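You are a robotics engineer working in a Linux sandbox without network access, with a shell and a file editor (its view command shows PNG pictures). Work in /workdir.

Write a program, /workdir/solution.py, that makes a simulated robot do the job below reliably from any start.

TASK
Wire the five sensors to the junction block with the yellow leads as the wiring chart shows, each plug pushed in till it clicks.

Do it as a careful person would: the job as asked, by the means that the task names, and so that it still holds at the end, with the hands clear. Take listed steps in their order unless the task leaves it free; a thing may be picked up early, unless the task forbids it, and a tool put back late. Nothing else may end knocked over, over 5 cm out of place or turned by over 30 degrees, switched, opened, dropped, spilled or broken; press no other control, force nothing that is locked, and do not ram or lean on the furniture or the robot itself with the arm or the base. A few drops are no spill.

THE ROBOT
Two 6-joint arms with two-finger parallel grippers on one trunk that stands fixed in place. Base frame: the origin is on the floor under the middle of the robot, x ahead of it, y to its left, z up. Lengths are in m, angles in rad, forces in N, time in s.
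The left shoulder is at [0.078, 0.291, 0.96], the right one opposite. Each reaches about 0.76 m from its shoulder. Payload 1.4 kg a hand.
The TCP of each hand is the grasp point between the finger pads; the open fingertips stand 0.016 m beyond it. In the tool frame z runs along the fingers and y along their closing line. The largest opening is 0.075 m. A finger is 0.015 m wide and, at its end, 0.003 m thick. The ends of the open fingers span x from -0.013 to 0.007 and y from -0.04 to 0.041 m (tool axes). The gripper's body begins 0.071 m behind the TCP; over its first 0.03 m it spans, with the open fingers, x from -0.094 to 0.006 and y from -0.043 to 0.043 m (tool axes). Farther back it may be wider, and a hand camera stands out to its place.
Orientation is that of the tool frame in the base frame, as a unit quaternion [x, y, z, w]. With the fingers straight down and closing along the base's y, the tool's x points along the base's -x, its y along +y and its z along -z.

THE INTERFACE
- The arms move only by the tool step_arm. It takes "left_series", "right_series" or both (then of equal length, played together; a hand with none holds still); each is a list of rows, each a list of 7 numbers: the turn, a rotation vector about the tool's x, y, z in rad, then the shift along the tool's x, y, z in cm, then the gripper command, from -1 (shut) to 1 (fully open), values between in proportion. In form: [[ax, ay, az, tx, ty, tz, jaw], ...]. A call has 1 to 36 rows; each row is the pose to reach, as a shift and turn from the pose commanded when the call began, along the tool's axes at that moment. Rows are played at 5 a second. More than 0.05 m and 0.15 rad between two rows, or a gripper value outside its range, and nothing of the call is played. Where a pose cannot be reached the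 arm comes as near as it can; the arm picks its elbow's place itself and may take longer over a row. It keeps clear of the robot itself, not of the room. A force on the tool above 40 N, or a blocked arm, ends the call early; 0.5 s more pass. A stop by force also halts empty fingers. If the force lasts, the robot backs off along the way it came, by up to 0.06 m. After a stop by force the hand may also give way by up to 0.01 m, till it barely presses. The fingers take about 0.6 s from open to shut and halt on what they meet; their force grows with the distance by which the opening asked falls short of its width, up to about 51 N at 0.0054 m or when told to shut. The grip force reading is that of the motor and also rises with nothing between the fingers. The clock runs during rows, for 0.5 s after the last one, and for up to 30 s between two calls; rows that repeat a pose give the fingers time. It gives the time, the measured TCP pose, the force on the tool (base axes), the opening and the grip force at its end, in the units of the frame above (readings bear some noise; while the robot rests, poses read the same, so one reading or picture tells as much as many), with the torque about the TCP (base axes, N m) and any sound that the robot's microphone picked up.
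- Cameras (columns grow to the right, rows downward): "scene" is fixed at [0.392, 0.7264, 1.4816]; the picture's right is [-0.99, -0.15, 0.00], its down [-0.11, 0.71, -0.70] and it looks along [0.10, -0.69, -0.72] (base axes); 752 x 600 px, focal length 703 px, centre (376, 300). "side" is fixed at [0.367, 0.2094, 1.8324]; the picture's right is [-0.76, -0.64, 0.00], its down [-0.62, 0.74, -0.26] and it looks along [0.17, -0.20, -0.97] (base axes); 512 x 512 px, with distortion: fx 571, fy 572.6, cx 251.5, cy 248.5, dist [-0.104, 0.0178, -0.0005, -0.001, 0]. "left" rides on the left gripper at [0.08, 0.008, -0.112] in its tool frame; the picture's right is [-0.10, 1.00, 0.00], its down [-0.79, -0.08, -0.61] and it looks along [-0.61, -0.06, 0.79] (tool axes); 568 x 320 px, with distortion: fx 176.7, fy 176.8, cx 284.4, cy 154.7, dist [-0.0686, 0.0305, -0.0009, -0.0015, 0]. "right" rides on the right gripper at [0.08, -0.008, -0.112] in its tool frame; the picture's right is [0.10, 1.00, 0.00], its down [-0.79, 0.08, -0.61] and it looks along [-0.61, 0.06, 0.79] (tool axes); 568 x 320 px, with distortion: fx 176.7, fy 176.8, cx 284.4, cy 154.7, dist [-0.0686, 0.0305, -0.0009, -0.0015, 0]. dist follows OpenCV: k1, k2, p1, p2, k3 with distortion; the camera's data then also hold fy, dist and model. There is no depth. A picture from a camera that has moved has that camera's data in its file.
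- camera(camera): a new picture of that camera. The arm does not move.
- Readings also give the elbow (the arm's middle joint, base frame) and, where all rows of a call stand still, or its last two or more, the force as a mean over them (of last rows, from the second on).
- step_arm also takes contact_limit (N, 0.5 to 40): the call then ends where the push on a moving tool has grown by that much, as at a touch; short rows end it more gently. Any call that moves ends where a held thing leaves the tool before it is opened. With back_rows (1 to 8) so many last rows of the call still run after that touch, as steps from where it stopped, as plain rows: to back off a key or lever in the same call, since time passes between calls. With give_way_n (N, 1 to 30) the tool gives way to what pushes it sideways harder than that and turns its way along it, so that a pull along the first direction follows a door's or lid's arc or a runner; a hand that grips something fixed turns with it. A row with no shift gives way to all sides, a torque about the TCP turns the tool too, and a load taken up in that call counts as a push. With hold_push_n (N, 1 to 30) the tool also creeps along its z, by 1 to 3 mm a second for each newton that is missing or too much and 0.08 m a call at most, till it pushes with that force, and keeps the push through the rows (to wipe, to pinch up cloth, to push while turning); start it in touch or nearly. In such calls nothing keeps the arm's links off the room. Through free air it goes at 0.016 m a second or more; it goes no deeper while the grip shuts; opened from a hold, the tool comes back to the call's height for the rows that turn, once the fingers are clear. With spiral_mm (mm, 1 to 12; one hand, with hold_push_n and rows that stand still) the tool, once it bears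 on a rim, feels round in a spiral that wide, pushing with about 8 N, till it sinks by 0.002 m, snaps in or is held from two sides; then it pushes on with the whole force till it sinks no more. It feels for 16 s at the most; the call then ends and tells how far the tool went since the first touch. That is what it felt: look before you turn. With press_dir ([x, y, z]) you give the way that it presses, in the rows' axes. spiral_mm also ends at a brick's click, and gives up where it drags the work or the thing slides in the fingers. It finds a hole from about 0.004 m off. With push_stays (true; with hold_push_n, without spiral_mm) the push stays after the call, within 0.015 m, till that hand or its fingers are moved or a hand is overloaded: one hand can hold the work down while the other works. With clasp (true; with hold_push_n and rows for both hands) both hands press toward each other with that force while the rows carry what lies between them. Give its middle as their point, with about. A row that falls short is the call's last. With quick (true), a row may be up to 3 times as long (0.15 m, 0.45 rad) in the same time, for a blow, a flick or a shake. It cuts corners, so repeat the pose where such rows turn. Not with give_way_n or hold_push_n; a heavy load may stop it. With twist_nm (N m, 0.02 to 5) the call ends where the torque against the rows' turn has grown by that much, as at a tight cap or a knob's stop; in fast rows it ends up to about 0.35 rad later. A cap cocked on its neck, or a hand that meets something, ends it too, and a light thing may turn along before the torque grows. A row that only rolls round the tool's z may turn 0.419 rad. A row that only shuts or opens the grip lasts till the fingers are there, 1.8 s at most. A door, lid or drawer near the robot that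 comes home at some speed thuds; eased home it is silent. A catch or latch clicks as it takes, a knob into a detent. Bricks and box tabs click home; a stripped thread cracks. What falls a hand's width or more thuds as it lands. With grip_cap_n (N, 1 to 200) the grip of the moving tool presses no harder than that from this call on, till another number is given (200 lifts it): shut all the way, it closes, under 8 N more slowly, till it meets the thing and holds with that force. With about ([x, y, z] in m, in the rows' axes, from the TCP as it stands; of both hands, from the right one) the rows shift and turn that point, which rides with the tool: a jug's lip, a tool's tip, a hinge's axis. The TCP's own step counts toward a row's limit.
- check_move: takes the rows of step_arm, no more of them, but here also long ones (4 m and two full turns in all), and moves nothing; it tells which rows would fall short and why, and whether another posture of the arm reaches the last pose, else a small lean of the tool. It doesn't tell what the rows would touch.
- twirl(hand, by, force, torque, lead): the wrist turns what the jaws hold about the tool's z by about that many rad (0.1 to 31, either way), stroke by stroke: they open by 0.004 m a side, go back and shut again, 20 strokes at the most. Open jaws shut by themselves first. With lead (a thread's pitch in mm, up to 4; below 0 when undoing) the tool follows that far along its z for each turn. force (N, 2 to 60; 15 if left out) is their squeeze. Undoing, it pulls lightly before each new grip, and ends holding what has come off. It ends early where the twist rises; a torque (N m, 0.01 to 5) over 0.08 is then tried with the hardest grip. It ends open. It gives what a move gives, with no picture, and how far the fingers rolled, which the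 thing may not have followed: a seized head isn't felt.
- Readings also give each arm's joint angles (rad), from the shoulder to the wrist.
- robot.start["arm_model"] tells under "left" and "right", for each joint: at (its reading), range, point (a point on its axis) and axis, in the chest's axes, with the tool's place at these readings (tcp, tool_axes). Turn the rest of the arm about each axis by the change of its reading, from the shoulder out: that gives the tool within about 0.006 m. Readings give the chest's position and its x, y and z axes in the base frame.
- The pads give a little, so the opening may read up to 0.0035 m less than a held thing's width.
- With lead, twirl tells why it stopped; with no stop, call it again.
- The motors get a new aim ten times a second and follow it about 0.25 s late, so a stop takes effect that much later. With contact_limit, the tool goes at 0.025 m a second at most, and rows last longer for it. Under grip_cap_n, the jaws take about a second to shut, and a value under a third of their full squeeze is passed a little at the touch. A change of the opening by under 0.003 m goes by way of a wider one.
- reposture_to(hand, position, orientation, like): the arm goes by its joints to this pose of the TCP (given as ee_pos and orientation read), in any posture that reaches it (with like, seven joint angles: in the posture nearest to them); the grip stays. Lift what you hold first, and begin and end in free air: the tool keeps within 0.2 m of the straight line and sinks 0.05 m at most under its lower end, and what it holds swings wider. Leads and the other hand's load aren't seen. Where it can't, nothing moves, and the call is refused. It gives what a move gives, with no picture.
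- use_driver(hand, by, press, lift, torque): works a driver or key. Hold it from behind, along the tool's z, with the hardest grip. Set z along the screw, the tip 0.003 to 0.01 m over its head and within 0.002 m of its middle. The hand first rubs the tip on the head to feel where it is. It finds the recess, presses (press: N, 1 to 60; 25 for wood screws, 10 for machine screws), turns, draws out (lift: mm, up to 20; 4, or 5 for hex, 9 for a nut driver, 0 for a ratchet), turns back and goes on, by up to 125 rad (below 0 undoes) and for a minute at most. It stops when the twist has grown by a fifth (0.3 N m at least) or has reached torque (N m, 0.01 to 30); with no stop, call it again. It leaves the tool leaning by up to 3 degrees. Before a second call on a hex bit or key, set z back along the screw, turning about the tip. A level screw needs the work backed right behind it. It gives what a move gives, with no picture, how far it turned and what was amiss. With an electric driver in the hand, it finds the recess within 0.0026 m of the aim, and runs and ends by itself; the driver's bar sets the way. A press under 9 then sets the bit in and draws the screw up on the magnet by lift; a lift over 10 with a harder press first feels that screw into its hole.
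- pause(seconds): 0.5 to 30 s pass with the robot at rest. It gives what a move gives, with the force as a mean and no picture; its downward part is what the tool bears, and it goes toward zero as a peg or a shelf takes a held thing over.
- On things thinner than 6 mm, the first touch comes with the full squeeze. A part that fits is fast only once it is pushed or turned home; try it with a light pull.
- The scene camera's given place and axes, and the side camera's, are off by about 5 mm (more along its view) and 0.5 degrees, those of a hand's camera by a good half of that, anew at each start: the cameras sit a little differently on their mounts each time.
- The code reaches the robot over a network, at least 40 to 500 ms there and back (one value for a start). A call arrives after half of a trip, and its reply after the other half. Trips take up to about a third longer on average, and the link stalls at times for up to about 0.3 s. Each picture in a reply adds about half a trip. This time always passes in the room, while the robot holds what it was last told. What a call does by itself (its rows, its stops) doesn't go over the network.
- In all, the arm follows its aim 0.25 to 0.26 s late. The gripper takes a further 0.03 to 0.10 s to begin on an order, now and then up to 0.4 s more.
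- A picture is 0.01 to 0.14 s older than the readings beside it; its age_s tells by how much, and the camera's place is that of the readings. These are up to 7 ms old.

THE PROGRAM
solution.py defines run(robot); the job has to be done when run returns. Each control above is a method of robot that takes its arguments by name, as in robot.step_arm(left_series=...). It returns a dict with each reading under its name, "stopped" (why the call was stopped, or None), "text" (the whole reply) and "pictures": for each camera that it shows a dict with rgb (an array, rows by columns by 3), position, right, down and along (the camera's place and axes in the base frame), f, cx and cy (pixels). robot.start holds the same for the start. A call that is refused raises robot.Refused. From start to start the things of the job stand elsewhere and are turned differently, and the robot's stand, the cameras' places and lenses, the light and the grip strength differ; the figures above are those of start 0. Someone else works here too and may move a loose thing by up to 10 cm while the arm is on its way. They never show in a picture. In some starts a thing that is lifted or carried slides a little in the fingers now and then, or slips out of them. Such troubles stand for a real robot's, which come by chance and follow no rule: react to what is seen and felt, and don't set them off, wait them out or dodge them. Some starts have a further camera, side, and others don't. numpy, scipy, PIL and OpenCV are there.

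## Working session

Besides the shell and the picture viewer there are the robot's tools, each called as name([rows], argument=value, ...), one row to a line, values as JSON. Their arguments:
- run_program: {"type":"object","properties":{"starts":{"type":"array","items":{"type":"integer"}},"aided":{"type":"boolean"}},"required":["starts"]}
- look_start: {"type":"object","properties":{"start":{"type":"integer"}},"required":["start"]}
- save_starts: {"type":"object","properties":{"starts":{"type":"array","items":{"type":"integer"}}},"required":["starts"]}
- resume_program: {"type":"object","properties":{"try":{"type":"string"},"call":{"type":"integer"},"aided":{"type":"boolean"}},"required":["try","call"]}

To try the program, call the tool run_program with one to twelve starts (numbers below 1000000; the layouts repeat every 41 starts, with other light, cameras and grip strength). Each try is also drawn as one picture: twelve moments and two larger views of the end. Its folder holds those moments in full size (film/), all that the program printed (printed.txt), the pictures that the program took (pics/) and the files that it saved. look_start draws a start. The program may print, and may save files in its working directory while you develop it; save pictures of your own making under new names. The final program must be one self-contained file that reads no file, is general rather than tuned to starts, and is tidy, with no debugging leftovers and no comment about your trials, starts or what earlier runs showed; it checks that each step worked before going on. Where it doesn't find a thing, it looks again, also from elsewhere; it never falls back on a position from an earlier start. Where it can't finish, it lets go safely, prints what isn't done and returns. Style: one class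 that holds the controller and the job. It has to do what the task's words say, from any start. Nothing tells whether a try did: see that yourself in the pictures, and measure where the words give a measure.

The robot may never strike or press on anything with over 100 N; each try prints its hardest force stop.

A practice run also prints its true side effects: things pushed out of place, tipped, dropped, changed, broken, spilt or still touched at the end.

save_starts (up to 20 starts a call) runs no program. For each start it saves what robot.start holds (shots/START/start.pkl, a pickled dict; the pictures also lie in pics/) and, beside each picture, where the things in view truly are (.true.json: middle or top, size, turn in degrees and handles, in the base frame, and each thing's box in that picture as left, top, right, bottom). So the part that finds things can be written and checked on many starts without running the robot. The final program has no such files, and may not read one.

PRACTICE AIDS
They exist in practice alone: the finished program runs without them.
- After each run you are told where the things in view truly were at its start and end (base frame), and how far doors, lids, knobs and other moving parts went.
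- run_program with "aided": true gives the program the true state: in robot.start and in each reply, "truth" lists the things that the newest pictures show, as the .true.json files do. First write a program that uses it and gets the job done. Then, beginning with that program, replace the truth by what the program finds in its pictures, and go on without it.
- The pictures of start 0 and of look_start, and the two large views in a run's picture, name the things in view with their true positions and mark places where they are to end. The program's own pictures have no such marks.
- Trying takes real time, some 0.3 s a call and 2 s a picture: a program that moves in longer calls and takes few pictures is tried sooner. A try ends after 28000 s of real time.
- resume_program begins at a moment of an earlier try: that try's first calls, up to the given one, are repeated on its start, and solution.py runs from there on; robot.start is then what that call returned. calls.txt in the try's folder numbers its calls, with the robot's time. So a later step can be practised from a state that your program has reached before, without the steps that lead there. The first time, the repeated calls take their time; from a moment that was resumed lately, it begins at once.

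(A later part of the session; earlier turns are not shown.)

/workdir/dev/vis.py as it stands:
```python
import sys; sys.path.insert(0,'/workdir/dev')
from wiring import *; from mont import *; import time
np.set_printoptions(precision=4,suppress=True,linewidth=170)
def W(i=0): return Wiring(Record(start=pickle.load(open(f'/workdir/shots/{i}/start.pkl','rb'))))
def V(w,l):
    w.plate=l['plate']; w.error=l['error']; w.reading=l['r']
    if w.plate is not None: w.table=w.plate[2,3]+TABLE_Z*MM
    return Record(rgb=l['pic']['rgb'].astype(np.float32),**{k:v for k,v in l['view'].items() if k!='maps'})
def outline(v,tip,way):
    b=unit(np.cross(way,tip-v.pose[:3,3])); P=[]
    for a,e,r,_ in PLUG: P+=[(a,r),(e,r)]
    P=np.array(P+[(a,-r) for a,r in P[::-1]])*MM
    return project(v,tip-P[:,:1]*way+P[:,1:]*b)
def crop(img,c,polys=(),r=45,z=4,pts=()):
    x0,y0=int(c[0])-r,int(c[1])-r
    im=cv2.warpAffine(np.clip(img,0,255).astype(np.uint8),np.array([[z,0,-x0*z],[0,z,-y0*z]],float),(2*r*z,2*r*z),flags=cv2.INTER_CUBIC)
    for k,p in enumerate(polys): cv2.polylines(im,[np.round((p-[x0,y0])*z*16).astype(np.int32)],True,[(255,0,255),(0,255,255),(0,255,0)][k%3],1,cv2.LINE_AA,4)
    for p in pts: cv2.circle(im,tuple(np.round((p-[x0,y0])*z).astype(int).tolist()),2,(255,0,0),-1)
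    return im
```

```bash
cd /workdir; cat src/70_job.py src/60_survey.py
```

```text
    # ----------------------------------------------------------------------- the job

    def calibrate(self, hand, views, aside):
        """Look at the plate from three poses; True if the arm's errors have become known."""
        side = HANDS[hand]
        out = max(0.0, 0.33 - self.plate[0, 3])
        for place, z, x in (((out, (aside + 0.02) * side, 0.14), (0.3, 0, -1), (-1, 0, 0)),
                            ((out / 2, aside * side, 0.09), (0.3, 0.1 * side, -1), (0, side, 0)),
                            ((out, aside * side, 0.12), (0.7, -0.3 * side, -1), (-1, 0, 0))):
            self.travel(hand, pose(axes(z, x), apply(self.plate, place)), 0.1)
            views.append(self.look(hand))
            self.p('calibrate', hand, views[-1].fixed, np.round(views[-1].support))  #DEV
        self.stretch(hand)
        done = sum(view.fixed for view in views) >= 2 and self.fix_fingers(views)
        self.park(hand)
        return done

    def stretch(self, hand):
        """Look at the plate's far end, which shows how the arm sags at full stretch."""
        foot = self.links[hand].foot
        out = unit((apply(self.plate, [0, -0.3 * HANDS[hand], 0]) - foot) * [1, 1, 0])
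        place = (foot + 0.68 * out) * [1, 1, 0] + (self.plate[2, 3] + 0.08) * UP
        self.travel(hand, pose(axes(0.5 * out - UP, -out), place), 0.1)
        self.look(hand)
        self.p('stretch', hand, self.log[-1]['view']['fixed'], np.round(self.log[-1]['view']['support']))  #DEV

    def look_ahead(self, hand):
        """A view from a hand held high before the robot."""
        self.play(hand, [np.array([0, -0.1, 0.15, 0.9, 0, 0])] * 2)
        view = self.look(hand, fix=False)
        self.park(hand)
        return view

    def prepare(self):
        """Find the plate, calibrate the arms and cameras on it and read the chart.

        Gives what could not be found, or None.
        """
        start = {name: self.view_of(name, picture)
                 for name, picture in self.robot.start["pictures"].items()}
        views = {hand: [start[hand]] for hand in HANDS}
        for hand in HANDS:
            self.relax(hand)
            self.park(hand)
            views[hand].append(self.look(hand, fix=False))
        fixed = [self.look(name) for name in ("scene", "side") if name in start]
        if not any(map(self.find_plate, itertools.chain(fixed, map(self.look_ahead, HANDS)))):
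            return "the junction block"
        for view in fixed:
            found = self.register(view, np.diag([0.008, 0.008, 0.012] + [0.012] * 3) ** 2)
            if found:
                view.pose = self.cameras[view.name] = view.pose @ nudge(found[0])
                self.empty[view.name] = self.above_sockets(view)
        if not all(any(self.calibrate(hand, views[hand], aside) for aside in (0.14, 0.2, 0.1))
                   for hand in HANDS):
            return "the block and the fingertips in the hands' cameras"
        views = fixed + [view for hand in HANDS for view in views[hand] if view.fixed]
        if self.read_chart(views) or self.read_chart(
                views + [view for hand in HANDS for view in self.look_from(hand, 0.8, [0.1])]):
            return None
        return "the wiring chart"

    def open_spots(self, plug, height):
        """Spots on the table beside the plate that a plug's lead is long enough for."""
        spots = apply(self.plate, [(x, y, TABLE_Z * MM + height) for x in (0.085, 0.11, 0.14, 0.17)
                                   for y in np.arange(-0.38, 0.43, 0.04)])
        return spots[distance(spots, plug.other) < LEAD * (0.88 if plug.tied else 1.2)]

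    def plan_place(self, hand, style, plug, socket):
        """A clear place where a hand can lay a plug so that it can be taken to its socket."""
        plain = self.styles("plug")[0]
        style = Record(**{**vars(style), "lean": 0, "yaw": np.pi * round(style.yaw / np.pi),
                          "tilt": np.clip(style.tilt, -0.5, 0.4)})
        places = [Record(waist=spot, way=turn(angle * UP) @ self.plate[:3, 0])
                  for spot in self.open_spots(plug, PLUG_RADIUS)
                  for angle in np.radians(np.arange(75, 286, 15))]
        held = self.grip_pose(places[0], plain)[1]
        able = [other for other in HANDS if self.plan_pivot(other, held, socket)]
        for place, clutter in zip(places, self.clutter(self.layout.views, places)):
            place.goal = self.grip_pose(place, style)[0]
            tangle = self.tangle(place.goal) + self.tangle(self.grip_pose(place, plain)[0])
            place.cost = (4 * distance(place.waist, plug.waist) + 10 * clutter + 0.4 * tangle
                          - 0.3 * place.way @ (plug.way + unit(place.waist - plug.other)))
        best = None
        for place in sorted(places, key=lambda place: place.cost):
            if best and best.cost < place.cost:
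                break
            if able and self.room(hand, place.goal) > 0.004:
                grips = [self.grip_pose(Record(waist=place.waist, way=turn(a * UP) @ place.way),
                                        plain)[0] for a in (0.3, -0.3)]
                room = max(min(self.room(other, grip) for grip in grips) for other in able)
                place.cost += 60 * max(0.005 - room, 0)
                best = place if not best or place.cost < best.cost else best
        return best

    def remote(self, plug, pushed=0.0):
        """Whether a plug, if its cable pushed it on by so much, lies too far out for a grip."""
        if not plug or plug.socket is not None:
            return False
        plug = Record(waist=plug.waist + pushed * plug.way, way=plug.way)
        square = [style for style in self.styles("shift") if abs(np.sin(style.yaw)) < 0.3]
        return self.on_plate(plug.waist)[0] > 0.15 and not any(
            self.plan_grip(hand, plug, square) for hand in HANDS)

    def tow(self, hand, far):
        """Raise a held plug high over the plate, so that its lead draws its far end in."""
        foot = self.links[hand].foot
        for y in np.linspace(far.waist[1], foot[1], 20):
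            place = np.array([max(self.plate[0, 3] - 0.08, 0.3), y, self.table + 0.42])
            out = unit((place - foot) * [1, 1, 0])
            goal = pose(axes(out - 0.8 * UP, -out), place)
            if self.room(hand, goal) > 0.005:
                self.p('tow', self.on_plate(far.waist), self.on_plate(place))  #DEV
                self.travel(hand, goal)
                self.look('scene', tag='tow')  #DEV
                return

    def plug_in(self, plug, socket, tries):
        """Take a lying plug to its socket. None if there is no way to, else whether it clicked."""
        options = []
        for hand in HANDS:
            style = self.plan_grip(hand, plug, self.styles("plug"))
            plan = style and self.plan_pivot(hand, self.grip_pose(plug, style)[1], socket)
            if plan:
                across = max(0, -HANDS[hand] * self.mouth(socket)[1])
                options.append((style.cost + plan.cost + 3 * across, hand, style))
        if not options or (tries < 6 and self.remote(plug.mate)):
            return None
        _, hand, style = sorted(options)[tries // 4 % len(options)]
        self.p('PLUG', socket, self.on_plate(plug.waist), plug.way, (hand, style.yaw, style.tilt, style.lean))  #DEV
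        held = self.pick(hand, plug, style)
        if not held:
            return False
        self.report(hand, held, 'lifted')  #DEV
        held, height = self.see_held([self.look(hand)], held), 0.02
        self.report(hand, held, 'seen')  #DEV
        plan = self.plan_pivot(hand, held, socket)
        self.p('pivot plan', plan and (int(plan.wall), plan.azimuth, plan.angle))  #DEV
        if plan and held.match > 0.14 and abs(distance(held.tip, held.pinch) - GRIP) < 0.006:
            self.lift(hand, plug)
            upright, height = self.pivot(hand, held, plan), CRUISE
            held = upright or self.turned(held, plan.angle)
            if upright and self.seat(hand, upright, socket):
                self.seated.add(socket)
                self.let_go(hand)
                self.wall_misses /= 2
                plug.waist, plug.checked = self.mouth(socket), False
                return True
            self.wall_misses[plan.wall] += 1
        place = self.plan_place(hand, style, plug, socket) or Record(
            waist=plug.waist, goal=self.grip_pose(plug, style)[0])
        self.p('ASIDE', self.on_plate(place.waist), self.opening(hand))  #DEV
        self.lay_down(hand, held, place.goal, height)
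        plug.waist, plug.checked = place.waist, False
        return False

    def lift(self, hand, plug):
        """Lift a plug toward its lead's other end, so that this stays where it is."""
        tool, lead = self.tool(hand), plug.other - plug.waist
        if self.tangle(tool):
            self.get_clear(hand, plug.other)
        else:
            slack = 0.1 * ramp(np.linalg.norm(lead), 0.3, 0.45)
            self.travel(hand, shifted(tool, 0.14 * UP + slack * unit(lead)), -np.inf)

    def shift(self, plug, socket, tries):
        """Take a plug to a better place. None if there is no way to, else whether it was done."""
        styles = {hand: self.plan_grip(hand, plug, self.styles("shift", tries)) for hand in HANDS}
        for hand in sorted((hand for hand in HANDS if styles[hand]), key=lambda h: styles[h].cost):
            place = self.plan_place(hand, styles[hand], plug, socket)
            if place:
                self.p('SHIFT', self.on_plate(plug.waist), hand, styles[hand], self.on_plate(place.waist), place.way)  #DEV
                held = self.pick(hand, plug, styles[hand])
                if held and self.remote(plug.mate):
                    self.tow(hand, plug.mate)
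                    self.travel(hand, shifted(place.goal, 0.2 * UP))
                if held:
                    self.lay_down(hand, held, place.goal, 0.02)
                    plug.waist, plug.checked = place.waist, False
                return bool(held)
        return None

    def plan_drag(self, hand, plug, spot, styles):
        """The pose to which to pull a spot of a plug's cable, so that it follows into the open."""
        places = []
        for waist in self.open_spots(plug, CABLE_RADIUS):
            way = unit((plug.waist - waist) * [1, 1, 0])
            pull = distance(plug.waist, waist) - spot.length
            end = self.on_plate(waist + spot.length * way)
            if pull > 0.03:
                places.append(Record(waist=waist, way=way, cost=abs(end[0] - 0.11) + 0.25 * pull))
        for place in sorted(places, key=lambda place: place.cost)[:12]:
            style = self.plan_grip(hand, place, styles)
            if style:
                return self.grip_pose(place, style)[0]
        return None

    def drag(self, plug, _, tries):
        """Pull a plug out by its cable. None if there is no way to, else whether it was done."""
        line = plug.line.points
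        spots = [Record(waist=line[k], way=unit(line[k - 1] - line[k + 1]),
                        length=distance(line[k], plug.waist), missed=0)
                 for k in range(2 + tries % 3, len(line) - 1, 3)]
        if plug.line.cost > 14:
            return None
        costs = self.clutter(self.layout.views, spots) + [2 * spot.length for spot in spots]
        for index, hand in itertools.product(np.argsort(costs), HANDS):
            style = self.plan_grip(hand, spots[index], self.styles("cable"))
            goal = style and self.plan_drag(hand, plug, spots[index], [
                other for other in self.styles("cable") if abs(other.yaw - style.yaw) < 1.6])
            if goal is not None:
                self.p('DRAG', self.on_plate(plug.waist), hand, style, self.on_plate(spots[index].waist), self.on_plate(goal[:3, 3]))  #DEV
                held = self.pick_cable(hand, spots[index], style)
                if held:
                    self.lay_down(hand, held, goal, -0.01)
                    plug.checked = False
                return bool(held)
        return None

    def next_sensor(self, plugs):
        """The sensor to wire next if these plugs are to go in in turn.

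        On each side the inner sensors come first, and the sides alternate so that the loops of
        the finished leads leave the most plugs in the open.
        """
        plain = self.styles("plug")[0]
        grips = [self.grip_pose(plug, plain)[0] for plug in plugs]
        sensors = sorted(set(SENSORS) - self.seated, key=lambda s: abs(SOCKETS[s, 1]))
        orders = [order for order in itertools.permutations(sensors) if all(
            SOCKETS[a, 1] / SOCKETS[b, 1] < 1 for a, b in itertools.combinations(order, 2))]
        return min(orders, key=lambda order: sum(
            self.tangle(grip, order[:k // 2]) for k, grip in enumerate(grips)))[0]

    def next_plugs(self):
        """The plugs that may go in next, each with its socket.

        A begun lead is finished first; then the lead nearest to the block follows.
        """
        plugs = [end for end in self.layout.ends if end.real and end.socket is None]
        if any(end.socket is not None for end in self.layout.ends) or not plugs:
            return [(plug, self.wiring[plug.mate.socket]) for plug in plugs if plug.tied]
        plugs.sort(key=lambda plug: (not plug.mate) + np.sum(
            np.abs(self.on_plate([plug.waist, plug.other])) @ [1, 0.25, 0]))
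        sensor = self.next_sensor(plugs)
        lead = sorted(filter(None, (plugs[0], plugs[0].mate)),
                      key=lambda plug: plug.waist[1] * SOCKETS[sensor, 1])
        return sorted(zip(lead, (self.wiring[sensor], sensor)), key=lambda end: self.remote(end[0]))

    def advance(self, tries, failures):
        """Do one step toward the next click; True if it worked. Failures bring other steps first."""
        plugs = self.next_plugs()[::-1 if failures // 6 % 2 else 1]
        steps = [(self.shift, end) for end in plugs[1:] if tries < 6
                 and self.remote(end[0], pushed=0.12) and not self.remote(end[0])]
        first = (None, None, self.shift, self.drag)[failures % 4]
        order = sorted((self.plug_in, self.shift, self.drag), key=lambda step: step != first)
        for step, (plug, socket) in steps + [(step, end) for end in plugs for step in order]:
            done = step(plug, socket, tries)
            if done is not None:
                return done
        return False

    def wire(self):
        """Plug in lead after lead, for as long as that makes headway."""
        self.free_leads()
        tries = failures = most = 0
        views = self.inspect()
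        while tries < 24 and len(self.seated) < len(SOCKETS):
            self.survey(views, closely=failures > 1)
            failures = 0 if self.layout and self.advance(tries, failures) else failures + 1
            views = self.inspect()
            tries = 0 if len(self.seated) > most else tries + 1
            most = max(most, len(self.seated))

    def withdraw(self):
        """Put down what the hands still hold, and park them."""
        for hand in HANDS:
            if self.plate is not None and not self.parked(hand):
                self.relax(hand)
                if self.jaw[hand] <= PINCH:
                    tool = self.tool(hand)
                    self.glide(hand, shifted(tool, (self.table + 0.02 - tool[2, 3]) * UP),
                               contact_limit=15)
                self.let_go(hand)
            self.park(hand)

    def work(self):
        """Do the job, and say what is left of it."""
        try:
            missing = self.prepare()
            if missing:
                print(f"Could not make out {missing}.")
            else:
                self.wire()
        except self.robot.Refused as refusal:
            print(f"The robot refused a move: {refusal}")
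            with contextlib.suppress(self.robot.Refused):
                self.withdraw()
        left = [name for socket, name in enumerate(NAMES) if socket not in self.seated]
        print(f"Not plugged in: {', '.join(left)}." if left else "All five sensors are wired.")


def run(robot):
    Wiring(robot).work()

    # ------------------------------------------------------------ telling the leads apart

    def mouth(self, socket):
        return apply(self.plate, SOCKETS[socket])

    def loose_plugs(self, views, count):
        """The count best plugs that these views show, each plug once."""
        for view in views:
            view.plugs = getattr(view, "plugs", None) or self.find_plugs(view)
        plugs = []
        for plug in sorted((p for view in views for p in view.plugs), key=lambda p: -p.match):
            bodies = [other.waist + np.arange(-0.02, 0.021, 0.005)[:, None] * other.way
                      for other in plugs]
            if plug.match > 0.25 and all(distance(b, plug.waist).min() > 0.0095 for b in bodies):
                plugs.append(Record(**vars(plug), socket=None, checked=False, missed=0))
        for plug, old in itertools.product(plugs, self.layout.ends if self.layout else []):
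            if old.socket is None and distance(plug.waist, old.waist) < 0.012:
                plug.missed = old.missed
                if old.checked and abs(plug.way @ old.way) > 0.9:
                    plug.waist, plug.way, plug.checked = old.waist, old.way, True
        return plugs[:count]

    def remembered(self, ends):
        """What the last survey says against each two of these ends being one lead's.

        As in a layout's regrets, the last two rows and columns stand for ends that aren't seen.
        """
        if not self.layout:
            return 0
        apart = distance([[end.waist] for end in ends], [old.waist for old in self.layout.ends])
        apart = np.pad(apart, (0, 2), constant_values=0.05)
        stayed = apart < 0.012
        moves = np.where(stayed, 0, 1 + 30 * apart + 6 * stayed.any(0) + 6 * stayed.any(1)[:, None])
        costs = moves[:, None, :, None] + moves[None, :, None, :] + self.layout.regrets / 2
        return np.minimum(costs.min((2, 3)), 20)

    def reopen(self, socket):
        """Note that a plug has come out of this socket, and which lead it belongs to."""
        self.seated.remove(socket)
        if self.layout and self.wiring[socket] in self.seated:
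            self.layout.ends[:0] = [Record(waist=self.mouth(s), socket=s)
                                    for s in (socket, self.wiring[socket])]
            self.layout.regrets = np.pad(self.layout.regrets, (2, 0), constant_values=100)
            self.layout.regrets[[0, 1], [1, 0]] = 0

    @staticmethod
    def regrets(costs, count):
        """For each two ends, how much dearer the cheapest count pairs get if they are a pair."""
        @functools.lru_cache(None)
        def best(free, pairs):
            if pairs == 0 or len(free) < 2 * pairs:
                return 1e6 * pairs
            first, rest = min(free), free - {min(free)}
            return min(best(rest, pairs),
                       *(costs[first, other] + best(rest - {other}, pairs - 1) for other in rest))

        ends = range(len(costs))
        totals = costs + [[best(frozenset(ends) - {a, b}, count - 1) if a != b else 1e6
                           for b in ends] for a in ends]
        return totals - totals.min()

    def clutter(self, views, places):
        """How much lies on the table around each of these places for a plug."""
        around = np.array(list(itertools.product(np.arange(-0.04, 0.031, 0.005),
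                                                 np.arange(-0.024, 0.025, 0.003))))
        points = [place.waist + around @ [place.way, np.cross(UP, place.way)] for place in places]
        black, _, cable, valid = sum(sample(self.lead_maps(view), project(view, points)).mean(1)
                                     for view in views).T
        return (black + cable + 0.01) / (valid + 0.05)

    def sort_out(self, views):
        """The loose plugs and the seated ends of unfinished leads, each with its mate if seen."""
        unfinished = [pair for pair in self.wiring.items() if not set(pair) <= self.seated]
        plugs = self.loose_plugs(views, len(SOCKETS) - len(self.seated) + 2)
        if not plugs:
            return None
        ends = plugs + [Record(waist=self.mouth(s), socket=s)
                        for s, _ in unfinished if s in self.seated]
        traces, lines = zip(*(self.trace(view, plugs) for view in views))
        loose, known = len(plugs), len(ends)
        costs = np.full((known + 2,) * 2, 10.0)
        costs[:loose, :loose] = np.minimum(np.mean(traces, 0) + np.min(traces, 0), 44) / 2
        places = np.array([end.waist for end in ends])
        costs[:known, :known] += 100 * (distance(places[:, None], places) > LEAD + 0.07)
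        costs += self.remembered(ends)
        for plug, own in zip(plugs, zip(*lines)):
            plug.line = min(own, key=lambda line: line.cost)
        doubts = np.array([70 * max(0.5 - plug.match, 0) + 0.5 * plug.line.cost + 4 * plug.missed
                           for plug in plugs] + [-1000] * (known - loose) + [24, 24])
        regrets = self.regrets(costs + doubts + doubts[:, None],
                               min(len(unfinished), known + 2) // 2)
        for end, row, doubt in zip(ends, regrets, doubts):
            end.real = row.min() < 1e-6
            end.mate = ends[row.argmin()] if end.real and row.argmin() < known else None
            end.margin, end.doubt = np.sort(row)[1], doubt
            end.other, end.tied = (end.mate or end).waist, (end.mate or end).socket is not None
        sure = sum(bool(end.mate) and end.doubt < 12 and (end.socket is None or end.margin > 6)
                   for end in ends) == len(unfinished)
        return Record(ends=ends, regrets=regrets, sure=sure, views=views)

    def look_from(self, hand, tilt, asides):
        """Views from a hand over the plate at these distances from its middle."""
        views, self.jaw[hand] = [], 0.075
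        for y in asides:
            place = apply(self.plate, [0.04 + 0.1 * tilt, y * HANDS[hand], CRUISE])
            self.travel(hand, pose(axes((np.sin(tilt), 0, -np.cos(tilt)), (-1, 0, 0)), place))
            views.append(self.look(hand))
        self.park(hand)
        return views

    def above_sockets(self, view):
        """The colours that a view shows where each socket's plug would stand."""
        points = self.mouth(slice(None))[:, None] + np.arange(0, 0.056, 0.002)[:, None] * UP
        colours = sample(view.rgb, project(view, points))
        return np.log(colours / np.percentile(view.rgb, 75, axis=(0, 1)) + 0.1)

    def inspect(self):
        """Clear views from the fixed cameras; a socket that looks empty again counts as open."""
        for hand in HANDS:
            self.park(hand)
        views = [self.look(name) for name in self.cameras]
        if views and self.seated:
            change = np.mean([np.abs(self.above_sockets(view) - self.empty[view.name])
                              for view in views], (0, 2, 3))
            socket = min(self.seated, key=lambda s: change[s])
            if change[socket] < 0.35: self.p('FAINT', socket, change[socket])  #DEV
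            if change[socket] < (0.7 if "pop" in self.sounds else 0.18):
                self.p('UNSEATED', socket)  #DEV
                self.reopen(socket)
        self.sounds = []
        return views

    def survey(self, views, closely):
        """See how the leads lie, by these views and where needed from the hands as well."""
        layout = None if closely else self.sort_out(views)
        if not (layout and layout.sure):
            for hand in HANDS:
                views = views + self.look_from(hand, 0.1, [0.32, 0.1])
            layout = self.sort_out(views)
        self.layout = layout
```

```bash
cd /workdir; cat src/65_free.py src/15_clear.py src/20_move.py
```

```text
    # ------------------------------------------------ a lead caught in the chart's foot

    def corner(self, side):
        """The chart's left (-1) or right (1) front corner."""
        return apply(self.chart, [side * CARD[0, 3], 0, 0])

    def snagged(self, plug):
        """The side on which a plug's cable runs into the chart's foot, or nearly so; else 0."""
        near, far = apply(np.linalg.inv(self.chart), [plug.waist, plug.other])
        side = np.sign(near[0])
        if not plug.real or not side * far[0] < CARD[0, 3] < side * near[0]:
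            return 0
        return side * (np.interp(CARD[0, 3], (side * far[0], side * near[0]),
                                 (far[2], near[2])) < 0.014)

    def pointing(self, hand, spot, steepest):
        """The pose in which shut fingertips reach out to a spot; None if it is too far."""
        out = unit((spot - self.links[hand].foot) * [1, 1, 0])
        for pitch in np.arange(steepest, 0.35, -0.1):
            fingers = out * np.cos(pitch) - UP * np.sin(pitch)
            roll = np.interp(pitch, (0.4, 0.5, 0.6, 0.7), (1.2, 1, 0.3, 0))
            rotation = turn(-HANDS[hand] * roll * fingers) @ axes(fingers, -out)
            tool = pose(rotation, spot - rotation @ (FINGER_APEX * [1, 0, 1]))
            if self.margin(hand, self.posture(hand, tool)) > 0.04:
                return tool
        return None

    def plan_touch(self, hand, chart, side):
        """The pose in which shut fingertips touch a chart by its corner; None if out of reach."""
        return self.pointing(hand, apply(chart, [side * (CARD[0, 3] - 0.018), 0.016, 0]), 0.9)

    def touch(self, hand, goal):
        """Set the fingertips on the chart in this pose; the pose before it from which they came."""
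        before = shifted(goal, 0.025 * self.chart[:3, 2])
        beside = shifted(before, self.chart[:3, :3] @ [-0.12 * HANDS[hand], 0, 0.02])
        self.jaw[hand] = 0
        if self.travel(hand, beside) and self.glide(hand, before):
            self.glide(hand, goal, 0.005)
        return beside

    def plan_pull(self, hand, held, ends, other):
        """The poses that take a held plug along a line, clear of the other hand in that pose."""
        centres, radii = self.hand_balls(AJAR)
        way, options = unit((ends[1] - ends[0]) * [1, 1, 0]), []
        for yaw, lean, tilt in itertools.product(np.linspace(-1.2, 1.2, 7),
                                                 np.linspace(-0.6, 0.6, 5), (0, -0.3, -0.6)):
            heading = turn(yaw * UP) @ way
            rotation = turn(lean * heading) @ axes(heading * np.sin(tilt) - UP * np.cos(tilt),
                                                   heading)
            tools = [pose(rotation, end - rotation @ held.pinch) for end in ends]
            apart = (distance(apply(tools[0], centres)[:, None], apply(other, centres))
                     - radii - radii[:, None]).min()
            room = min(self.room(hand, tool) for tool in tools)
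            options.append((2 * abs(yaw) + abs(lean) + tilt + 100 * max(0.05 - apart, 0)
                            + 500 * max(0.006 - room, 0), tools))
            if options[-1][0] <= min(o[0] for o in options): note = (yaw, lean, tilt, apart, room)  #DEV
        self.p('plan pull', np.array(note))  #DEV
        return min(options, key=lambda option: option[0])[1]

    def haul(self, hand, goal, side):
        """Pull a held lead toward a pose; True as soon as the chart's corner follows it."""
        corner, start = self.corner(side), self.tool(hand)
        move = between(start, goal)
        for share in np.linspace(0, 1, int(np.linalg.norm(move[:3]) / 0.02) + 2)[1:]:
            pulled = self.glide(hand, start @ nudge(share * move), 0.005) and self.holds_plug(hand)
            self.follow_chart()
            if distance(self.corner(side), corner) > 0.008:
                return True
            if not pulled:
                break
        return False

    def lean(self, hand, goal, push):
        """Push from a pose, but not so hard that the wrist counts as blocked; the force met."""
        q = self.posture(hand, goal)
        strain = self.strain(hand, q, push, np.zeros(3))
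        share = min(1, 0.13 / np.abs(strain).max())
        self.glide(hand, goal, push=share * push, urge=1)
        unhindered = self.jacobian(hand, q, np.zeros(3)) @ strain
        moved = (self.tool(hand) - goal)[:3, 3]
        return np.linalg.norm(push) * np.clip(share - moved @ push / (unhindered @ push), 0, 1)

    def peel(self, hand, other, side):
        """Pull a taut lead out of the chart's foot while the other hand holds the chart back."""
        start, stop = self.tool(hand), self.plan_touch(other, self.chart, side)
        if stop is None or not self.holds_plug(hand):
            return False
        way, beside = unit(start[:3, 3] - self.corner(side)), self.touch(other, stop)
        tensions, gone, free = [0], 0, False
        while len(tensions) < 30 and gone < 0.22 and self.holds_plug(hand) and not free:
            force = min(tensions[-1] + 2, 16)
            self.lean(other, stop, -0.8 * force * way)
            tensions.append(self.lean(hand, shifted(start, gone * way), force * way))
            gone = (self.tool(hand) - start)[:3, 3] @ way
            free = gone > 0.06 and max(tensions[-3:]) < 2.5
            self.follow_chart(); self.p('peel', force, tensions[-1], gone, self.err(other, stop)[0], self.force(hand), self.opening(hand), np.abs(list(self.load.values())).max(1))  #DEV
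        self.glide(hand, self.tool(hand))
        self.glide(other, beside)
        self.park(other)
        return free

    def rake(self, hand, plug, side, way):
        """Sweep a plug round the chart's corner with the fingertips, till its cable runs so."""
        centre = np.r_[self.corner(side)[:2], self.table]
        length, start = distance(plug.waist, centre), unit((plug.waist - centre) * [1, 1, 0])
        start = turn(side * 0.026 / length * UP) @ start
        tools = [self.pointing(hand, spot, 1.3)
                 for spot in centre + length * unit(np.linspace(start, way, 7))]
        self.jaw[hand] = 0
        if all(tool is not None for tool in tools) and self.travel(
                hand, shifted(tools[0], 0.04 * UP)):
            for tool in tools:
                if not self.glide(hand, tool, 0.006, push=-2 * UP):
                    break
                self.p('rake', *self.err(hand, tool), round(tool[2, 2], 2)); self.look(list(self.cameras)[-1])  #DEV
            self.glide(hand, shifted(self.tool(hand), 0.04 * UP), 0.01)

    def free(self, plug, side, tries):
        """Do a step toward freeing the lead of a plug beside the chart; True once it is free."""
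        hand, other = sorted(HANDS, key=lambda hand: HANDS[hand] * side)
        length = distance(self.corner(side), plug.waist)
        depth = np.clip((self.on_plate(self.corner(side))[0] - 0.1) / length, 0.5, 0.92)
        way = -turn(side * np.arccos(depth) * UP) @ self.plate[:3, 0]
        style = self.plan_grip(hand, plug, self.styles("pull"))
        self.p('FREE', self.on_plate(plug.waist), plug.way, hand, style and (style.yaw, style.tilt, style.lean, style.cost))  #DEV
        if not style or style.cost > 0.9 + 0.25 * tries:
            self.rake(hand, plug, side, way)
            return False
        held = self.pick(hand, plug, style)
        if not held:
            return False
        rising = unit(way + 0.4 * UP)
        stop = self.plan_touch(other, shifted(self.chart, 0.02 * way), side)
        ends = self.corner(side) + np.outer([length + 0.02, length + 0.07], rising)
        first, last = self.plan_pull(hand, held, ends, self.tool(other) if stop is None else stop)
        self.p('draw', way, length)  #DEV
        self.glide(hand, shifted(first, -0.02 * rising), 0.01)
        free = not self.haul(hand, last, side) or self.peel(hand, other, side)
        free = free and self.holds_plug(hand)
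        place = Record(waist=apply(self.tool(hand), held.pinch), way=way)
        place.waist[2] = self.table + PLUG_RADIUS
        style = self.plan_grip(hand, place, self.styles("pull")) or style
        self.lay_down(hand, held, self.grip_pose(place, style)[0], -0.01)
        plug.checked = False
        return free

    def restore_chart(self, side):
        """Push a corner of the chart that was drawn forward back to where it stood."""
        home = apply(self.chart_home, [side * CARD[0, 3], 0, 0])
        hand = min(HANDS, key=lambda hand: distance(self.links[hand].foot, home))
        goals = [self.plan_touch(hand, chart, side) for chart in (self.chart, self.chart_home)]
        if (home - self.corner(side)) @ self.plate[:3, 0] > 0.02 and not any(g is None for g in goals):
            self.touch(hand, goals[0])
            self.glide(hand, goals[1], 0.005)
            self.glide(hand, goals[0])
            self.park(hand)
            self.follow_chart()

    def free_leads(self):
        """Free each lead that lies caught in the chart's foot."""
        self.survey(self.inspect(), closely=False)
        plugs = self.layout.ends if self.layout and self.cameras else []
        for plug, side in [(plug, self.snagged(plug)) for plug in filter(self.snagged, plugs)]:
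            for tries in range(8):
                free = self.free(plug, side, tries)
                self.survey(self.inspect(), closely=False)
                self.follow_chart()
                if free or not self.layout:
                    break
                plug = min((end for end in self.layout.ends if end.real),
                           key=lambda end: distance(end.line.points, self.corner(side)).min()
                           + min(distance(end.other, plug.other), 0.04))
            self.restore_chart(side)
            self.restore_chart(-side)

    # ----------------------------------------------------------------- clearance

    @staticmethod
    def fittings():
        """The plate, the block and the sensors as boxes in the plate's frame."""
        return np.array([(-55, -340, TABLE_Z, 35, 350, PLATE_Z), (-40, -110, TABLE_Z, 22, 110, 0)]
                        + [(-38, y - 25, TABLE_Z, 20, y + 25, SENSOR_Z) for y in SENSOR_Y]) * MM

    def obstacles(self):
        """The block, the sensors and the seated plugs as boxes in the plate's frame."""
        return np.vstack([self.fittings()[1:]] + [
            np.tile(SOCKETS[s], 2) + np.array([-5, -5, 0, 5, 5, 40]) * MM for s in self.seated])

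    def on_plate(self, points):
        return apply(np.linalg.inv(self.plate), points)

    def ground(self, points):
        """The height of the table or the plate under each of these points."""
        low, high = self.fittings()[0].reshape(2, 3)
        points = self.on_plate(points)
        above_plate = ((points > low) & (points < high))[..., :2].all(-1)
        return self.table + (PLATE_Z - TABLE_Z) * MM * above_plate

    @staticmethod
    def hand_balls(opening):
        """Balls that cover the fingers, the gripper and the camera: centres and radii."""
        balls = [(-44, 0, z, 33) for z in (-120, -150, -180, -205)]
        balls += [(87, 0, -125, 17), (55, 0, -132, 8), (20, 0, -138, 8)]
        for side in (1, -1):
            balls += [(x, 30 * side, -86, 17) for x in (-80, -44, -8)]
            for t in np.linspace(0.1, 1, 6):
                y = side * (opening / MM / 2 + 1.5 + 18 * t)
                balls += [(5 - 3 * t, y, 14 - 60 * t, 2 + 6 * t),
                          (-2 - 84 * t, y, 14 - 68 * t, 2 + 6 * t)]
        balls = np.array(balls) * MM
        return balls[:, :3], balls[:, 3]

    def room(self, hand, tool, push=None, point=None):
        """The hand's clearance (m) in a pose, where 0.1 rad to a joint's end counts as 1 cm."""
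        aim = self.posture(hand, tool)
        if self.margin(hand, aim) < 0:
            return 0.1 * self.margin(hand, aim)
        room = 0.1 * self.margin(hand, aim)
        if push is not None:
            aim = aim + self.strain(hand, aim, push, point)
        centres, radii = self.hand_balls(AJAR)
        balls, chest = apply(tool, centres), self.robot.start["chest position"]
        boxes = [*self.obstacles(), (-1, -1, -1, 1, 1, TABLE_Z * MM - 0.008),
                 (-0.1, -1, -1, 1, -0.5, 0.08)]
        gaps = [gap(self.on_plate(balls), np.array(boxes)), gap(balls - chest, TRUNK),
                gap(apply(self.forward(hand, aim), centres) - chest, TRUNK)]
        if self.chart is not None:
            gaps.append(gap(apply(np.linalg.inv(self.chart), balls), CARD) - 0.012)
        return min(room, 0.1 * self.margin(hand, aim), (np.hstack(gaps).min(1) - radii).min())

    def tangle(self, tool, more=()):
        """How many of a hand's fingertips, heel and camera are among the finished leads' loops.

        The sensors in more count as wired already.
        """
        wired = [s for s in SENSORS if s in more or {s, self.wiring.get(s)} <= self.seated]
        spans = [np.sort(SOCKETS[[s, self.wiring[s]], 1]) for s in wired]
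        loops = [(-0.02, low - 0.02, -1, 0.12, high + 0.02, 0.07) for low, high in spans]
        gaps = gap(self.on_plate(apply(tool, HOOKS)), np.reshape(loops, (-1, 6)))
        return ramp(gaps.min(1, initial=1), 0.05, 0).sum()

    def nearest_posture(self, hand, tool):
        """A posture within the joints' ranges that has the tool at or near this pose."""
        arm = self.links[hand]
        for _ in range(30):
            q = self.posture(hand, tool)
            if q[2] + arm.bend > 0.3:
                break
            tool = shifted(tool, 0.005 * unit((arm.foot - tool[:3, 3]) * [1, 1, 0]))
        return np.clip(q, arm.ranges[:, 0] + 0.03, arm.ranges[:, 1] - 0.03)

    # -------------------------------------------------------------------- motion

    def note(self, reply):
        self.reading = reply
        self.sounds += str(reply.get("heard", "")).replace(",", " ").split()
        return reply

    def force(self, hand):
        return np.array(self.reading.get(hand + "_mean force",
                                         self.reading[hand + "_contact_force"]))

    def rows(self, hand, origin, postures):
        origin = self.forward(hand, origin)
        moves = [between(origin, self.forward(hand, q)) for q in postures]
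        return {hand + "_series": [np.r_[m[3:], 100 * m[:3], self.jaw[hand] / 0.0375 - 1].tolist()
                                   for m in moves]}

    def relax(self, hand):
        """Command the arm to be where it is, so that its command is known again."""
        here = self.read_pose(hand)
        self.aim[hand] = self.joints(hand)
        self.load[hand] = self.pull[hand] = np.zeros(6)
        for away in (0, 0.005, 0.015):
            goal = shifted(here, [away, 0, away])
            try:
                self.note(self.robot.reposture_to(
                    hand=hand, position=goal[:3, 3].tolist(),
                    orientation=Rotation.from_matrix(goal[:3, :3]).as_quat().tolist(),
                    like=list(self.reading[hand + "_joint angles"])))
            except self.robot.Refused:
                continue
            self.aim[hand] = self.inverse(hand, goal)
            return

    def play(self, hand, postures, **options):
        """Command these postures in turn, in steps short enough; True if all were played."""
        path = [self.aim[hand]]
        for goal in postures:
            start = path[-1]
            for count in itertools.count(1):
                steps = [start + (goal - start) * k / count for k in range(count + 1)]
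                tools = [self.forward(hand, q) for q in steps]
                moves = np.array([between(a, b) for a, b in zip(tools, tools[1:])])
                if (np.linalg.norm(moves.reshape(-1, 2, 3), axis=2) < (0.04, 0.14)).all():
                    break
            path += steps[1:]
        for first in range(0, len(path) - 1, 36):
            part = path[first:first + 37]
            reply = self.note(self.robot.step_arm(**self.rows(hand, part[0], part[1:]), **options))
            self.aim[hand] = part[-1]
            if reply["stopped"] or "out of reach" in reply["text"]:
                for stopped in HANDS if reply["stopped"] else [hand]:
                    self.relax(stopped)
                return False
        return True

    def set_jaw(self, hand, opening, rows=2, **options):
        self.jaw[hand] = opening
        return self.play(hand, [self.aim[hand]] * rows, **options)

    @staticmethod
    def lag(q):
        """How far each joint trails its command through friction."""
        return JOINT_LAG * [1, 0.55 + 1.1 * max(np.sin(q[1]), 0), 1, 1, 1, 1]

    def strain(self, hand, q, push, point):
        """How far the commands must lead the soft joints for a point of the tool to push so."""
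        return self.jacobian(hand, q, point).T @ push / JOINT_STIFFNESS

    def glide(self, hand, goal, step=0.02, push=(0, 0, 0), point=(0, 0, 0), urge=2.0, **options):
        """Take the tool along a straight line, at its end pushing with a point of it.

        Each joint's command leads by its friction; a joint that fell short before leads by more,
        up to urge times as much.
        """
        q = self.joints(hand)
        start = self.tool(hand)
        move = between(start, goal)
        before = self.load[hand]
        after = self.pull[hand] + self.strain(hand, self.posture(hand, goal), push, point)
        count = int(np.ceil(max(np.linalg.norm(move[:3]) / step, np.linalg.norm(move[3:]) / 0.1,
                                np.abs(after - before).max() / 0.015, 1)))
        lead, path = self.aim[hand] - q - before, []
        for k in range(1, count + 1):
            ahead = self.posture(hand, start @ nudge(move * k / count))
            way, lag = np.sign(ahead - q), self.lag(ahead)
            share = ramp(np.abs(ahead - q) * count, 0.0005, 0.002)
            lead = np.clip(lead + share * (way * np.maximum(way * lead, 0.7 * lag) - lead),
                           -urge * lag, urge * lag)
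            path.append(ahead + lead + before + (after - before) * k / count)
            q = ahead
        self.load[hand] = after
        return self.play(hand, path + path[-1:], **options)

    def settle(self, hand, goal, point, within, tries=4):
        """Close in on a pose until a point of the tool is within these x, y, z bounds of it.

        With a plug in the hand, what the joints trail by beyond their friction is the pull of
        its cable, and is made up for.
        """
        for _ in range(tries):
            if (np.abs(apply(goal, point) - apply(self.tool(hand), point)) < within).all():
                break
            if self.holds_plug(hand):
                lag = self.lag(self.joints(hand))
                lead = self.aim[hand] - self.joints(hand) - self.load[hand]
                pull = self.pull[hand] + lead - np.clip(lead, -1.5 * lag, 1.5 * lag)
                self.load[hand] = self.pull[hand] = np.clip(pull, -7 * lag, 7 * lag)
            self.glide(hand, goal, 0.008)

    def route(self, hand, goal, height):
        """Postures up to this height over the plate, across, and down."""
        first, last = self.joints(hand), self.nearest_posture(hand, goal)
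        if self.parked(hand):
            first[0] = 0.6 * HANDS[hand]
        ends = np.array([self.tool(hand, first)[:3, 3], goal[:3, 3]])
        tops = np.c_[ends[:, :2], np.maximum(ends[:, 2], self.plate[2, 3] + height)]
        count = int(max(np.linalg.norm(tops[1] - tops[0]) / 0.035,
                        np.abs(last - first).max() / 0.12)) + 2
        rise, fall = ((tops - ends)[:, 2] / 0.035 + 2).astype(int)
        stations = [(0, p) for p in np.linspace(ends[0], tops[0], rise)[1:-1]]
        stations += zip(np.linspace(0, 1, count), np.linspace(*tops, count))
        stations += [(1, p) for p in np.linspace(tops[1], ends[1], fall)[1:-1]]
        path = []
        for share, place in stations:
            rotation = self.tool(hand, first + share * (last - first))[:3, :3]
            path.append(self.nearest_posture(hand, pose(rotation, place)))
        return path + [last]

    def feel(self, hand, tools):
        """Go through these poses in short steps; False as soon as something tugs at the hand."""
        for tool in tools:
            first, last = self.aim[hand], self.nearest_posture(hand, tool)
            way = distance(*(apply(self.forward(hand, q), HOOKS) for q in (first, last))).max()
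            for q in np.linspace(first, last, int(way / 0.02) + 2)[1:]:
                self.play(hand, [q])
                lever = self.tool(hand)[:3, 3] - self.links[hand].foot
                if np.linalg.norm(np.cross(lever, self.force(hand))) > 2.8:
                    return False
        return True

    def get_clear(self, hand, toward):
        """Raise the hand higher than the loops reach, and a little toward a place.

        Where a loop tugs at its heel or at its camera, the hand tips that down to shed it.
        """
        self.p('CLEAR', round(self.tangle(self.tool(hand)), 1))  #DEV
        tool, nod = self.tool(hand), 0
        aside = (toward - tool[:3, 3]) * [1, 1, 0]
        aside *= 0.1 / max(np.linalg.norm(aside), 0.1)
        tools = [shifted(tool, (self.table + height - tool[2, 3]) * UP + share * aside)
                 for height, share in ((0.14, 0), (0.19, 0.3), (0.25, 1))]
        for _ in range(5):
            if self.feel(hand, tools):
                return
            tool = self.tool(hand)
            wrist, side = apply(tool, WRIST) - 0.03 * UP, tool[:3, 1]
            at_heel = side @ self.reading[hand + "_ft_torque"] > -0.05 * self.force(hand)[2]
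            nod = -nod or (1.2 if at_heel else -1.2)
            self.p('SHED', nod, self.on_plate(tool[:3, 3]), self.force(hand), self.reading[hand + '_ft_torque']); [self.look(c, tag='caught') for c in self.cameras]  #DEV
            rotation = turn(nod * side) @ axes(-UP, np.cross(UP, side))
            tipped = pose(rotation, wrist - rotation @ WRIST)
            tools = [shifted(tool, -0.02 * UP)] + [
                shifted(tipped, max(self.table + height - wrist[2], 0) * UP)
                for height in (0.22, 0.32, 0.42)]

    def travel(self, hand, goal, height=CRUISE, onward=()):
        """Take the hand to a pose, and on to these postures; True if it got there.

        Where the finished leads' loops stand, it goes straight down, and up by feel.
        """
        self.load[hand] = self.pull[hand] = np.zeros(6)
        leaves, enters = (tool[2, 3] < self.table + 0.08 and self.tangle(tool) > 0
                          for tool in (self.tool(hand), goal))
        if leaves:
            self.get_clear(hand, goal[:3, 3])
        path = self.route(hand, goal, max(height, CRUISE) if leaves or enters else height)
        path += onward
        return self.play(hand, path + path[-1:])

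    def parked(self, hand):
        return HANDS[hand] * self.joints(hand)[0] > 1.5

    def park(self, hand):
        """Swing an arm out to its side, clear of the other arm and of the cameras' views."""
        ahead, aside = (np.array([HANDS[hand] * swing, -0.1, 0.15, 1.35, 0, 0])
                        for swing in (0.6, 1.75))
        if self.plate is None:
            self.play(hand, [ahead, aside])
        elif not self.parked(hand):
            self.travel(hand, self.tool(hand, ahead), 0.2, [aside])
```

```bash
cd /workdir; cat dev/lab.py; cat dev/t38.py; cat dev/sk.py; cat dev/ck.py; ls runs/050_start13 | head -50; ls runs/050_start13/pics | wc -l
```

```text
import sys, pickle, os, time
sys.path.insert(0,'/workdir/dev')
from wiring import *
np.set_printoptions(precision=4,suppress=True,linewidth=170)
def true_plate(P): return pose(np.eye(3),[0.265+0.05*round((P[0,3]-0.265)/0.05),0.04+0.05*round((P[1,3]-0.04)/0.05),0.772])
def upgrade(s):
    if s.layout and len(s.layout.regrets)==len(s.layout.ends):
        s.layout.regrets=np.pad(s.layout.regrets,(0,2),constant_values=34)
        for e in s.layout.ends: e.missed=0
class Lab(Wiring):
    """development wrapper: logs, checkpoints"""
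    def __init__(s,robot,state=None):
        s.out=open('out.txt','w',buffering=1); s.log=[]
        if state:
            super().__init__(Record(start=pickle.load(open('/workdir/shots/0/start.pkl','rb')))); s.__dict__.update(pickle.load(open(state,'rb'))); s.robot=robot; s.pattern=s.plug_pattern()
            upgrade(s)
            s.reading.update({k:v for k,v in robot.start.items()})
        else: super().__init__(robot); s.calls=0
        outer=s
        class R:
            start=robot.start; Refused=robot.Refused
            def __getattr__(_,n):
                f=getattr(robot,n)
                def g(**kw):
                    outer.calls+=1; r=f(**kw)
                    if 'truth' in r: outer.truth=r['truth']
                    if n!='camera':
                        for l in r['text'].split('\n'):
                            if l.strip() and not l.startswith(('left_','right_','chest','clock','left joints','right joints','stops so')): outer.p('   >>',n,l)
                    return r
                return g
        s.robot=R(); s.truth=robot.start.get('truth')
    def p(s,*a): print(f'[{s.calls} {s.reading["clock"]:.0f}s]',' '.join(str(round(x,4) if isinstance(x,float) else x) for x in a).replace('array','').replace('namespace','').replace('np.float64',''),file=s.out)
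    def look(s,name,fix=True,tag=''):
        e0=s.tool(name) if name in HANDS else None; v=super().look(name,fix)
        if fix and name in HANDS and (not v.fixed or np.abs(s.err(name,e0)[0]).max()>4): s.p('look',name,v.fixed,np.round(v.support),*s.err(name,e0))
        s.log.append(dict(cam=name,tag=f'{s.calls} {tag}',pic=dict(rgb=v.rgb.astype(np.uint8)),view={k:x for k,x in v.__dict__.items() if k not in('rgb','maps')},plate=s.plate,truth=s.truth,seated=set(s.seated),
                     tool={h:s.tool(h) for h in HANDS},error={h:s.error[h].copy() for h in HANDS},r={k:x for k,x in s.reading.items() if k not in('pictures','arm_model','truth')}))
        return v
    def inspect(s):
        for h in HANDS: s.park(h)
        s.checkpoint()
        if s.calls>getattr(s,'cap',1700): raise TimeoutError('call cap')
        return super().inspect()
    def sort_out(s,views):
        t=time.time(); lay=super().sort_out(views)
        if lay: s.p('survey',len(views),'sure' if lay.sure else 'UNSURE',s.judge(lay,[l['truth'] for l in s.log[-len(views):] if l['truth']]),f'{time.time()-t:.0f}s')
        else: s.p('survey none')
        return lay
    def judge(s,lay,truths):
        """compare a layout with the truth"""
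        P={}
        for k,tr in enumerate(truths):
            s.truth=tr; lead=None; n=0
            for t in tr:
                if t['name']=='sensor lead': lead=np.array(t['centre']); n=0
                if t['name']=='sensor plug':
                    n+=1; c=apply(s.own(),t['centre']); key=next((q for q in P if distance(q,c)<0.004),tuple(c))
                    if P.get(key) is None: P[key]=lead if n<3 else None
        out=[]
        def near(e):
            c=e.waist+(0.013*UP if e.socket is not None else 0.0055*e.way); q=min(P,key=lambda q:distance(q,c)); return q if distance(q,c)<0.014 else None
        for i,e in enumerate(lay.ends):
            xy='%.0f,%.0f'%tuple(1000*s.on_plate(e.waist)[:2])
            if e.socket is not None: out.append(f'margin {e.margin:.0f}')
            elif e.real and (e.doubt>8 or not e.mate): out.append(f'{xy}:m{e.match:.2f}l{e.line.cost:.0f}'+('' if e.mate else ' single'))
            if P and e.real:
                a=near(e)
                if a is None: out.append(f'FALSE {xy}')
                elif e.mate and near(e.mate) and id(e)<id(e.mate):
                    la,lb=P[a],P[near(e.mate)]
                    if la is not None and lb is not None and distance(la,lb)>0.004: out.append(('NOTE WRONGMATE' if e.tied or e.socket is not None else 'swap')+f' {xy} {e.margin:.0f}')
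        return ' '.join(out)
    def checkpoint(s,name=None):
        pickle.dump({k:({a:b for a,b in v.items() if a!='pictures'} if k=='reading' else Record(**{**vars(v),'views':[]}) if k=='layout' and v else v) for k,v in s.__dict__.items() if k not in('out','log','robot')},open(f'state_{s.calls}.pkl','wb')); s.p('CHECKPOINT',name)
    def save(s): pickle.dump(s.log,open('log.pkl','wb'))
    def tplugs(s): return [t for t in s.truth if t['name']=='sensor plug']
    def tnear(s,p):
        t=min(s.tplugs(),key=lambda t:np.linalg.norm(np.subtract(t['centre'],p))); return np.array(t['centre']),t['tilt'],t['yaw']
    def own(s): return s.plate@np.linalg.inv(true_plate(s.plate))
    def tleads(s):
        L=[]
        for t in s.truth:
            if t['name']=='sensor lead' or (t['name']=='sensor plug' and (not L or len(L[-1])==2)): L.append([])
            if t['name']=='sensor plug': L[-1].append(Record(c=apply(s.own(),t['centre']),tilt=t['tilt']))
        return L
    def report(s,h,held,tag):
        T=s.tool(h); c=held.tip-0.0225*held.way; out=''
        P=[p for l in s.tleads() for p in l if np.linalg.norm(p.c-apply(T,c))<0.02] if s.truth else []
        if P: out=f'err {np.round(1000*(apply(np.linalg.inv(T),P[0].c)-c),1)} tilt {P[0].tilt} at {np.round(1000*s.on_plate(P[0].c),1)}'
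        s.p(tag,'est',np.round(held.tip*1000,1),round(np.degrees(np.arctan2(held.way[0],held.way[2]))),round(getattr(held,'match',0),2),'tilt',round(np.degrees(np.arccos(-T[2,:3]@held.way))),out); return held
    def err(s,h,goal):
        t=s.tool(h); return np.round((t[:3,3]-goal[:3,3])*1000,1),np.round(np.degrees(Rotation.from_matrix(t[:3,:3]@goal[:3,:3].T).as_rotvec()),1)
    def go(s,h,goal,**kw):
        q=s.posture(h,goal)
        if s.margin(h,q)<0: s.p('MARGIN',s.margin(h,q),q)
        return s.play(h,[q],**kw)
def guarded(f,state=None):
    def run(robot):
        w=Lab(robot,state)
        try: f(w)
        except Exception:
            import traceback; w.p(traceback.format_exc()); print(traceback.format_exc())
        w.save()
    return run
import sys,glob; sys.path.insert(0,'/workdir/dev')
from vis import *
def restore(r,n,upto):
    a,b=r.split('_'); d='runs/%03d_start%s'%(int(a),b); w=W(0); w.p=print
    L=[l for l in load(r) if n<int(l['tag'].split()[0])<=upto]; vs=[V(w,l) for l in L]
    w.__dict__.update(pickle.load(open(f'{d}/state_{n}.pkl','rb'))); w.pattern=w.plug_pattern(); return w,vs
if __name__=='__main__':
    w,vs=restore('50_19',618,630)
    plugs=w.loose_plugs(vs,9)
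    print([tuple(np.round(1000*w.on_plate(p.waist)[:2]).tolist()) for p in plugs],np.round([p.match for p in plugs],2))
    T=np.array([w.trace(v,plugs)[0] for v in vs])
    for a,b in itertools.combinations(range(len(plugs)),2):
        if T[:,a,b].min()<22: print(a,b,np.round(T[:,a,b]))
import sys; sys.path.insert(0,'/workdir/dev')
from vis import *
# sk.py cols run:socket:from ...  fixed-camera crops of a socket over time
ims=[]
for r in sys.argv[2:]:
    r,s,n=r.split(':'); w=W(0)
    L=[l for l in load(r) if l['cam']=='scene' and int(l['tag'].split()[0])>=int(n)]
    for l in L[:3]+L[-1:]:
        v=V(w,l); m=w.mouth(int(s)); ims.append(lab(crop(v.rgb,project(v,m+0.02*UP),[outline(v,m-0.010*UP,-UP)],r=28,z=4),r+' '+l['tag']))
mont(ims,int(sys.argv[1]))
# end-state check from the truth of aided runs
import sys,re; sys.path.insert(0,'/workdir/dev')
from vis import *; from lab import true_plate
WANT={frozenset(p) for p in [(7,0),(8,4),(6,3),(5,1),(9,2)]}
for d in sorted(glob.glob('/workdir/runs/%03d_start*'%int(sys.argv[1]))):
    L=pickle.load(open(d+'/log.pkl','rb')); P=np.linalg.inv(true_plate(L[-1]['plate'])); pairs=set(); bad=set(); got=set()
    for l in L[-2:]:
        if l['cam'] in HANDS or not l['truth']: continue
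        cur=None
        for t in l['truth']:
            if t['name']=='sensor lead': cur=[]
            if t['name']=='sensor plug':
                c=apply(P,t['centre']); e=distance(SOCKETS+0.0135*UP,c); s=int(e.argmin())
                if e[s]>0.003: bad.add(tuple(np.round(1000*c).astype(int).tolist()))
                else: got.add(s)
                if cur is not None:
                    cur.append(s if e[s]<0.01 else -1)
                    if len(cur)==2: pairs.add(frozenset(cur)); cur=None
    o=open(d+'/out.txt').read()
    print(d.split('/')[-1],'GOOD' if pairs<=WANT and not bad and 'All five' in open(d+'/printed.txt').read() else 'BAD',len(pairs),len(got),[sorted(p) for p in pairs-WANT] or '',bad or '',
          'calls',o.strip().split('\n')[-1].split()[0][1:],' '.join(f'{k.strip()}:{o.count(k)}' for k in(' PLUG',' SHIFT',' DRAG','ASIDE',' tow','pop','thud','left the tool','leant','force on','WRONGMATE','FALSE','Traceback') if o.count(k)))
calls.txt
film
film.png
log.pkl
out.txt
pics
printed.txt
solution.py
state_127.pkl
state_132.pkl
state_137.pkl
state_152.pkl
state_167.pkl
state_211.pkl
state_26.pkl
state_271.pkl
state_28.pkl
state_322.pkl
state_344.pkl
state_404.pkl
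state_464.pkl
state_496.pkl
state_560.pkl
state_646.pkl
state_679.pkl
state_739.pkl
state_799.pkl
state_80.pkl
state_866.pkl
424
```

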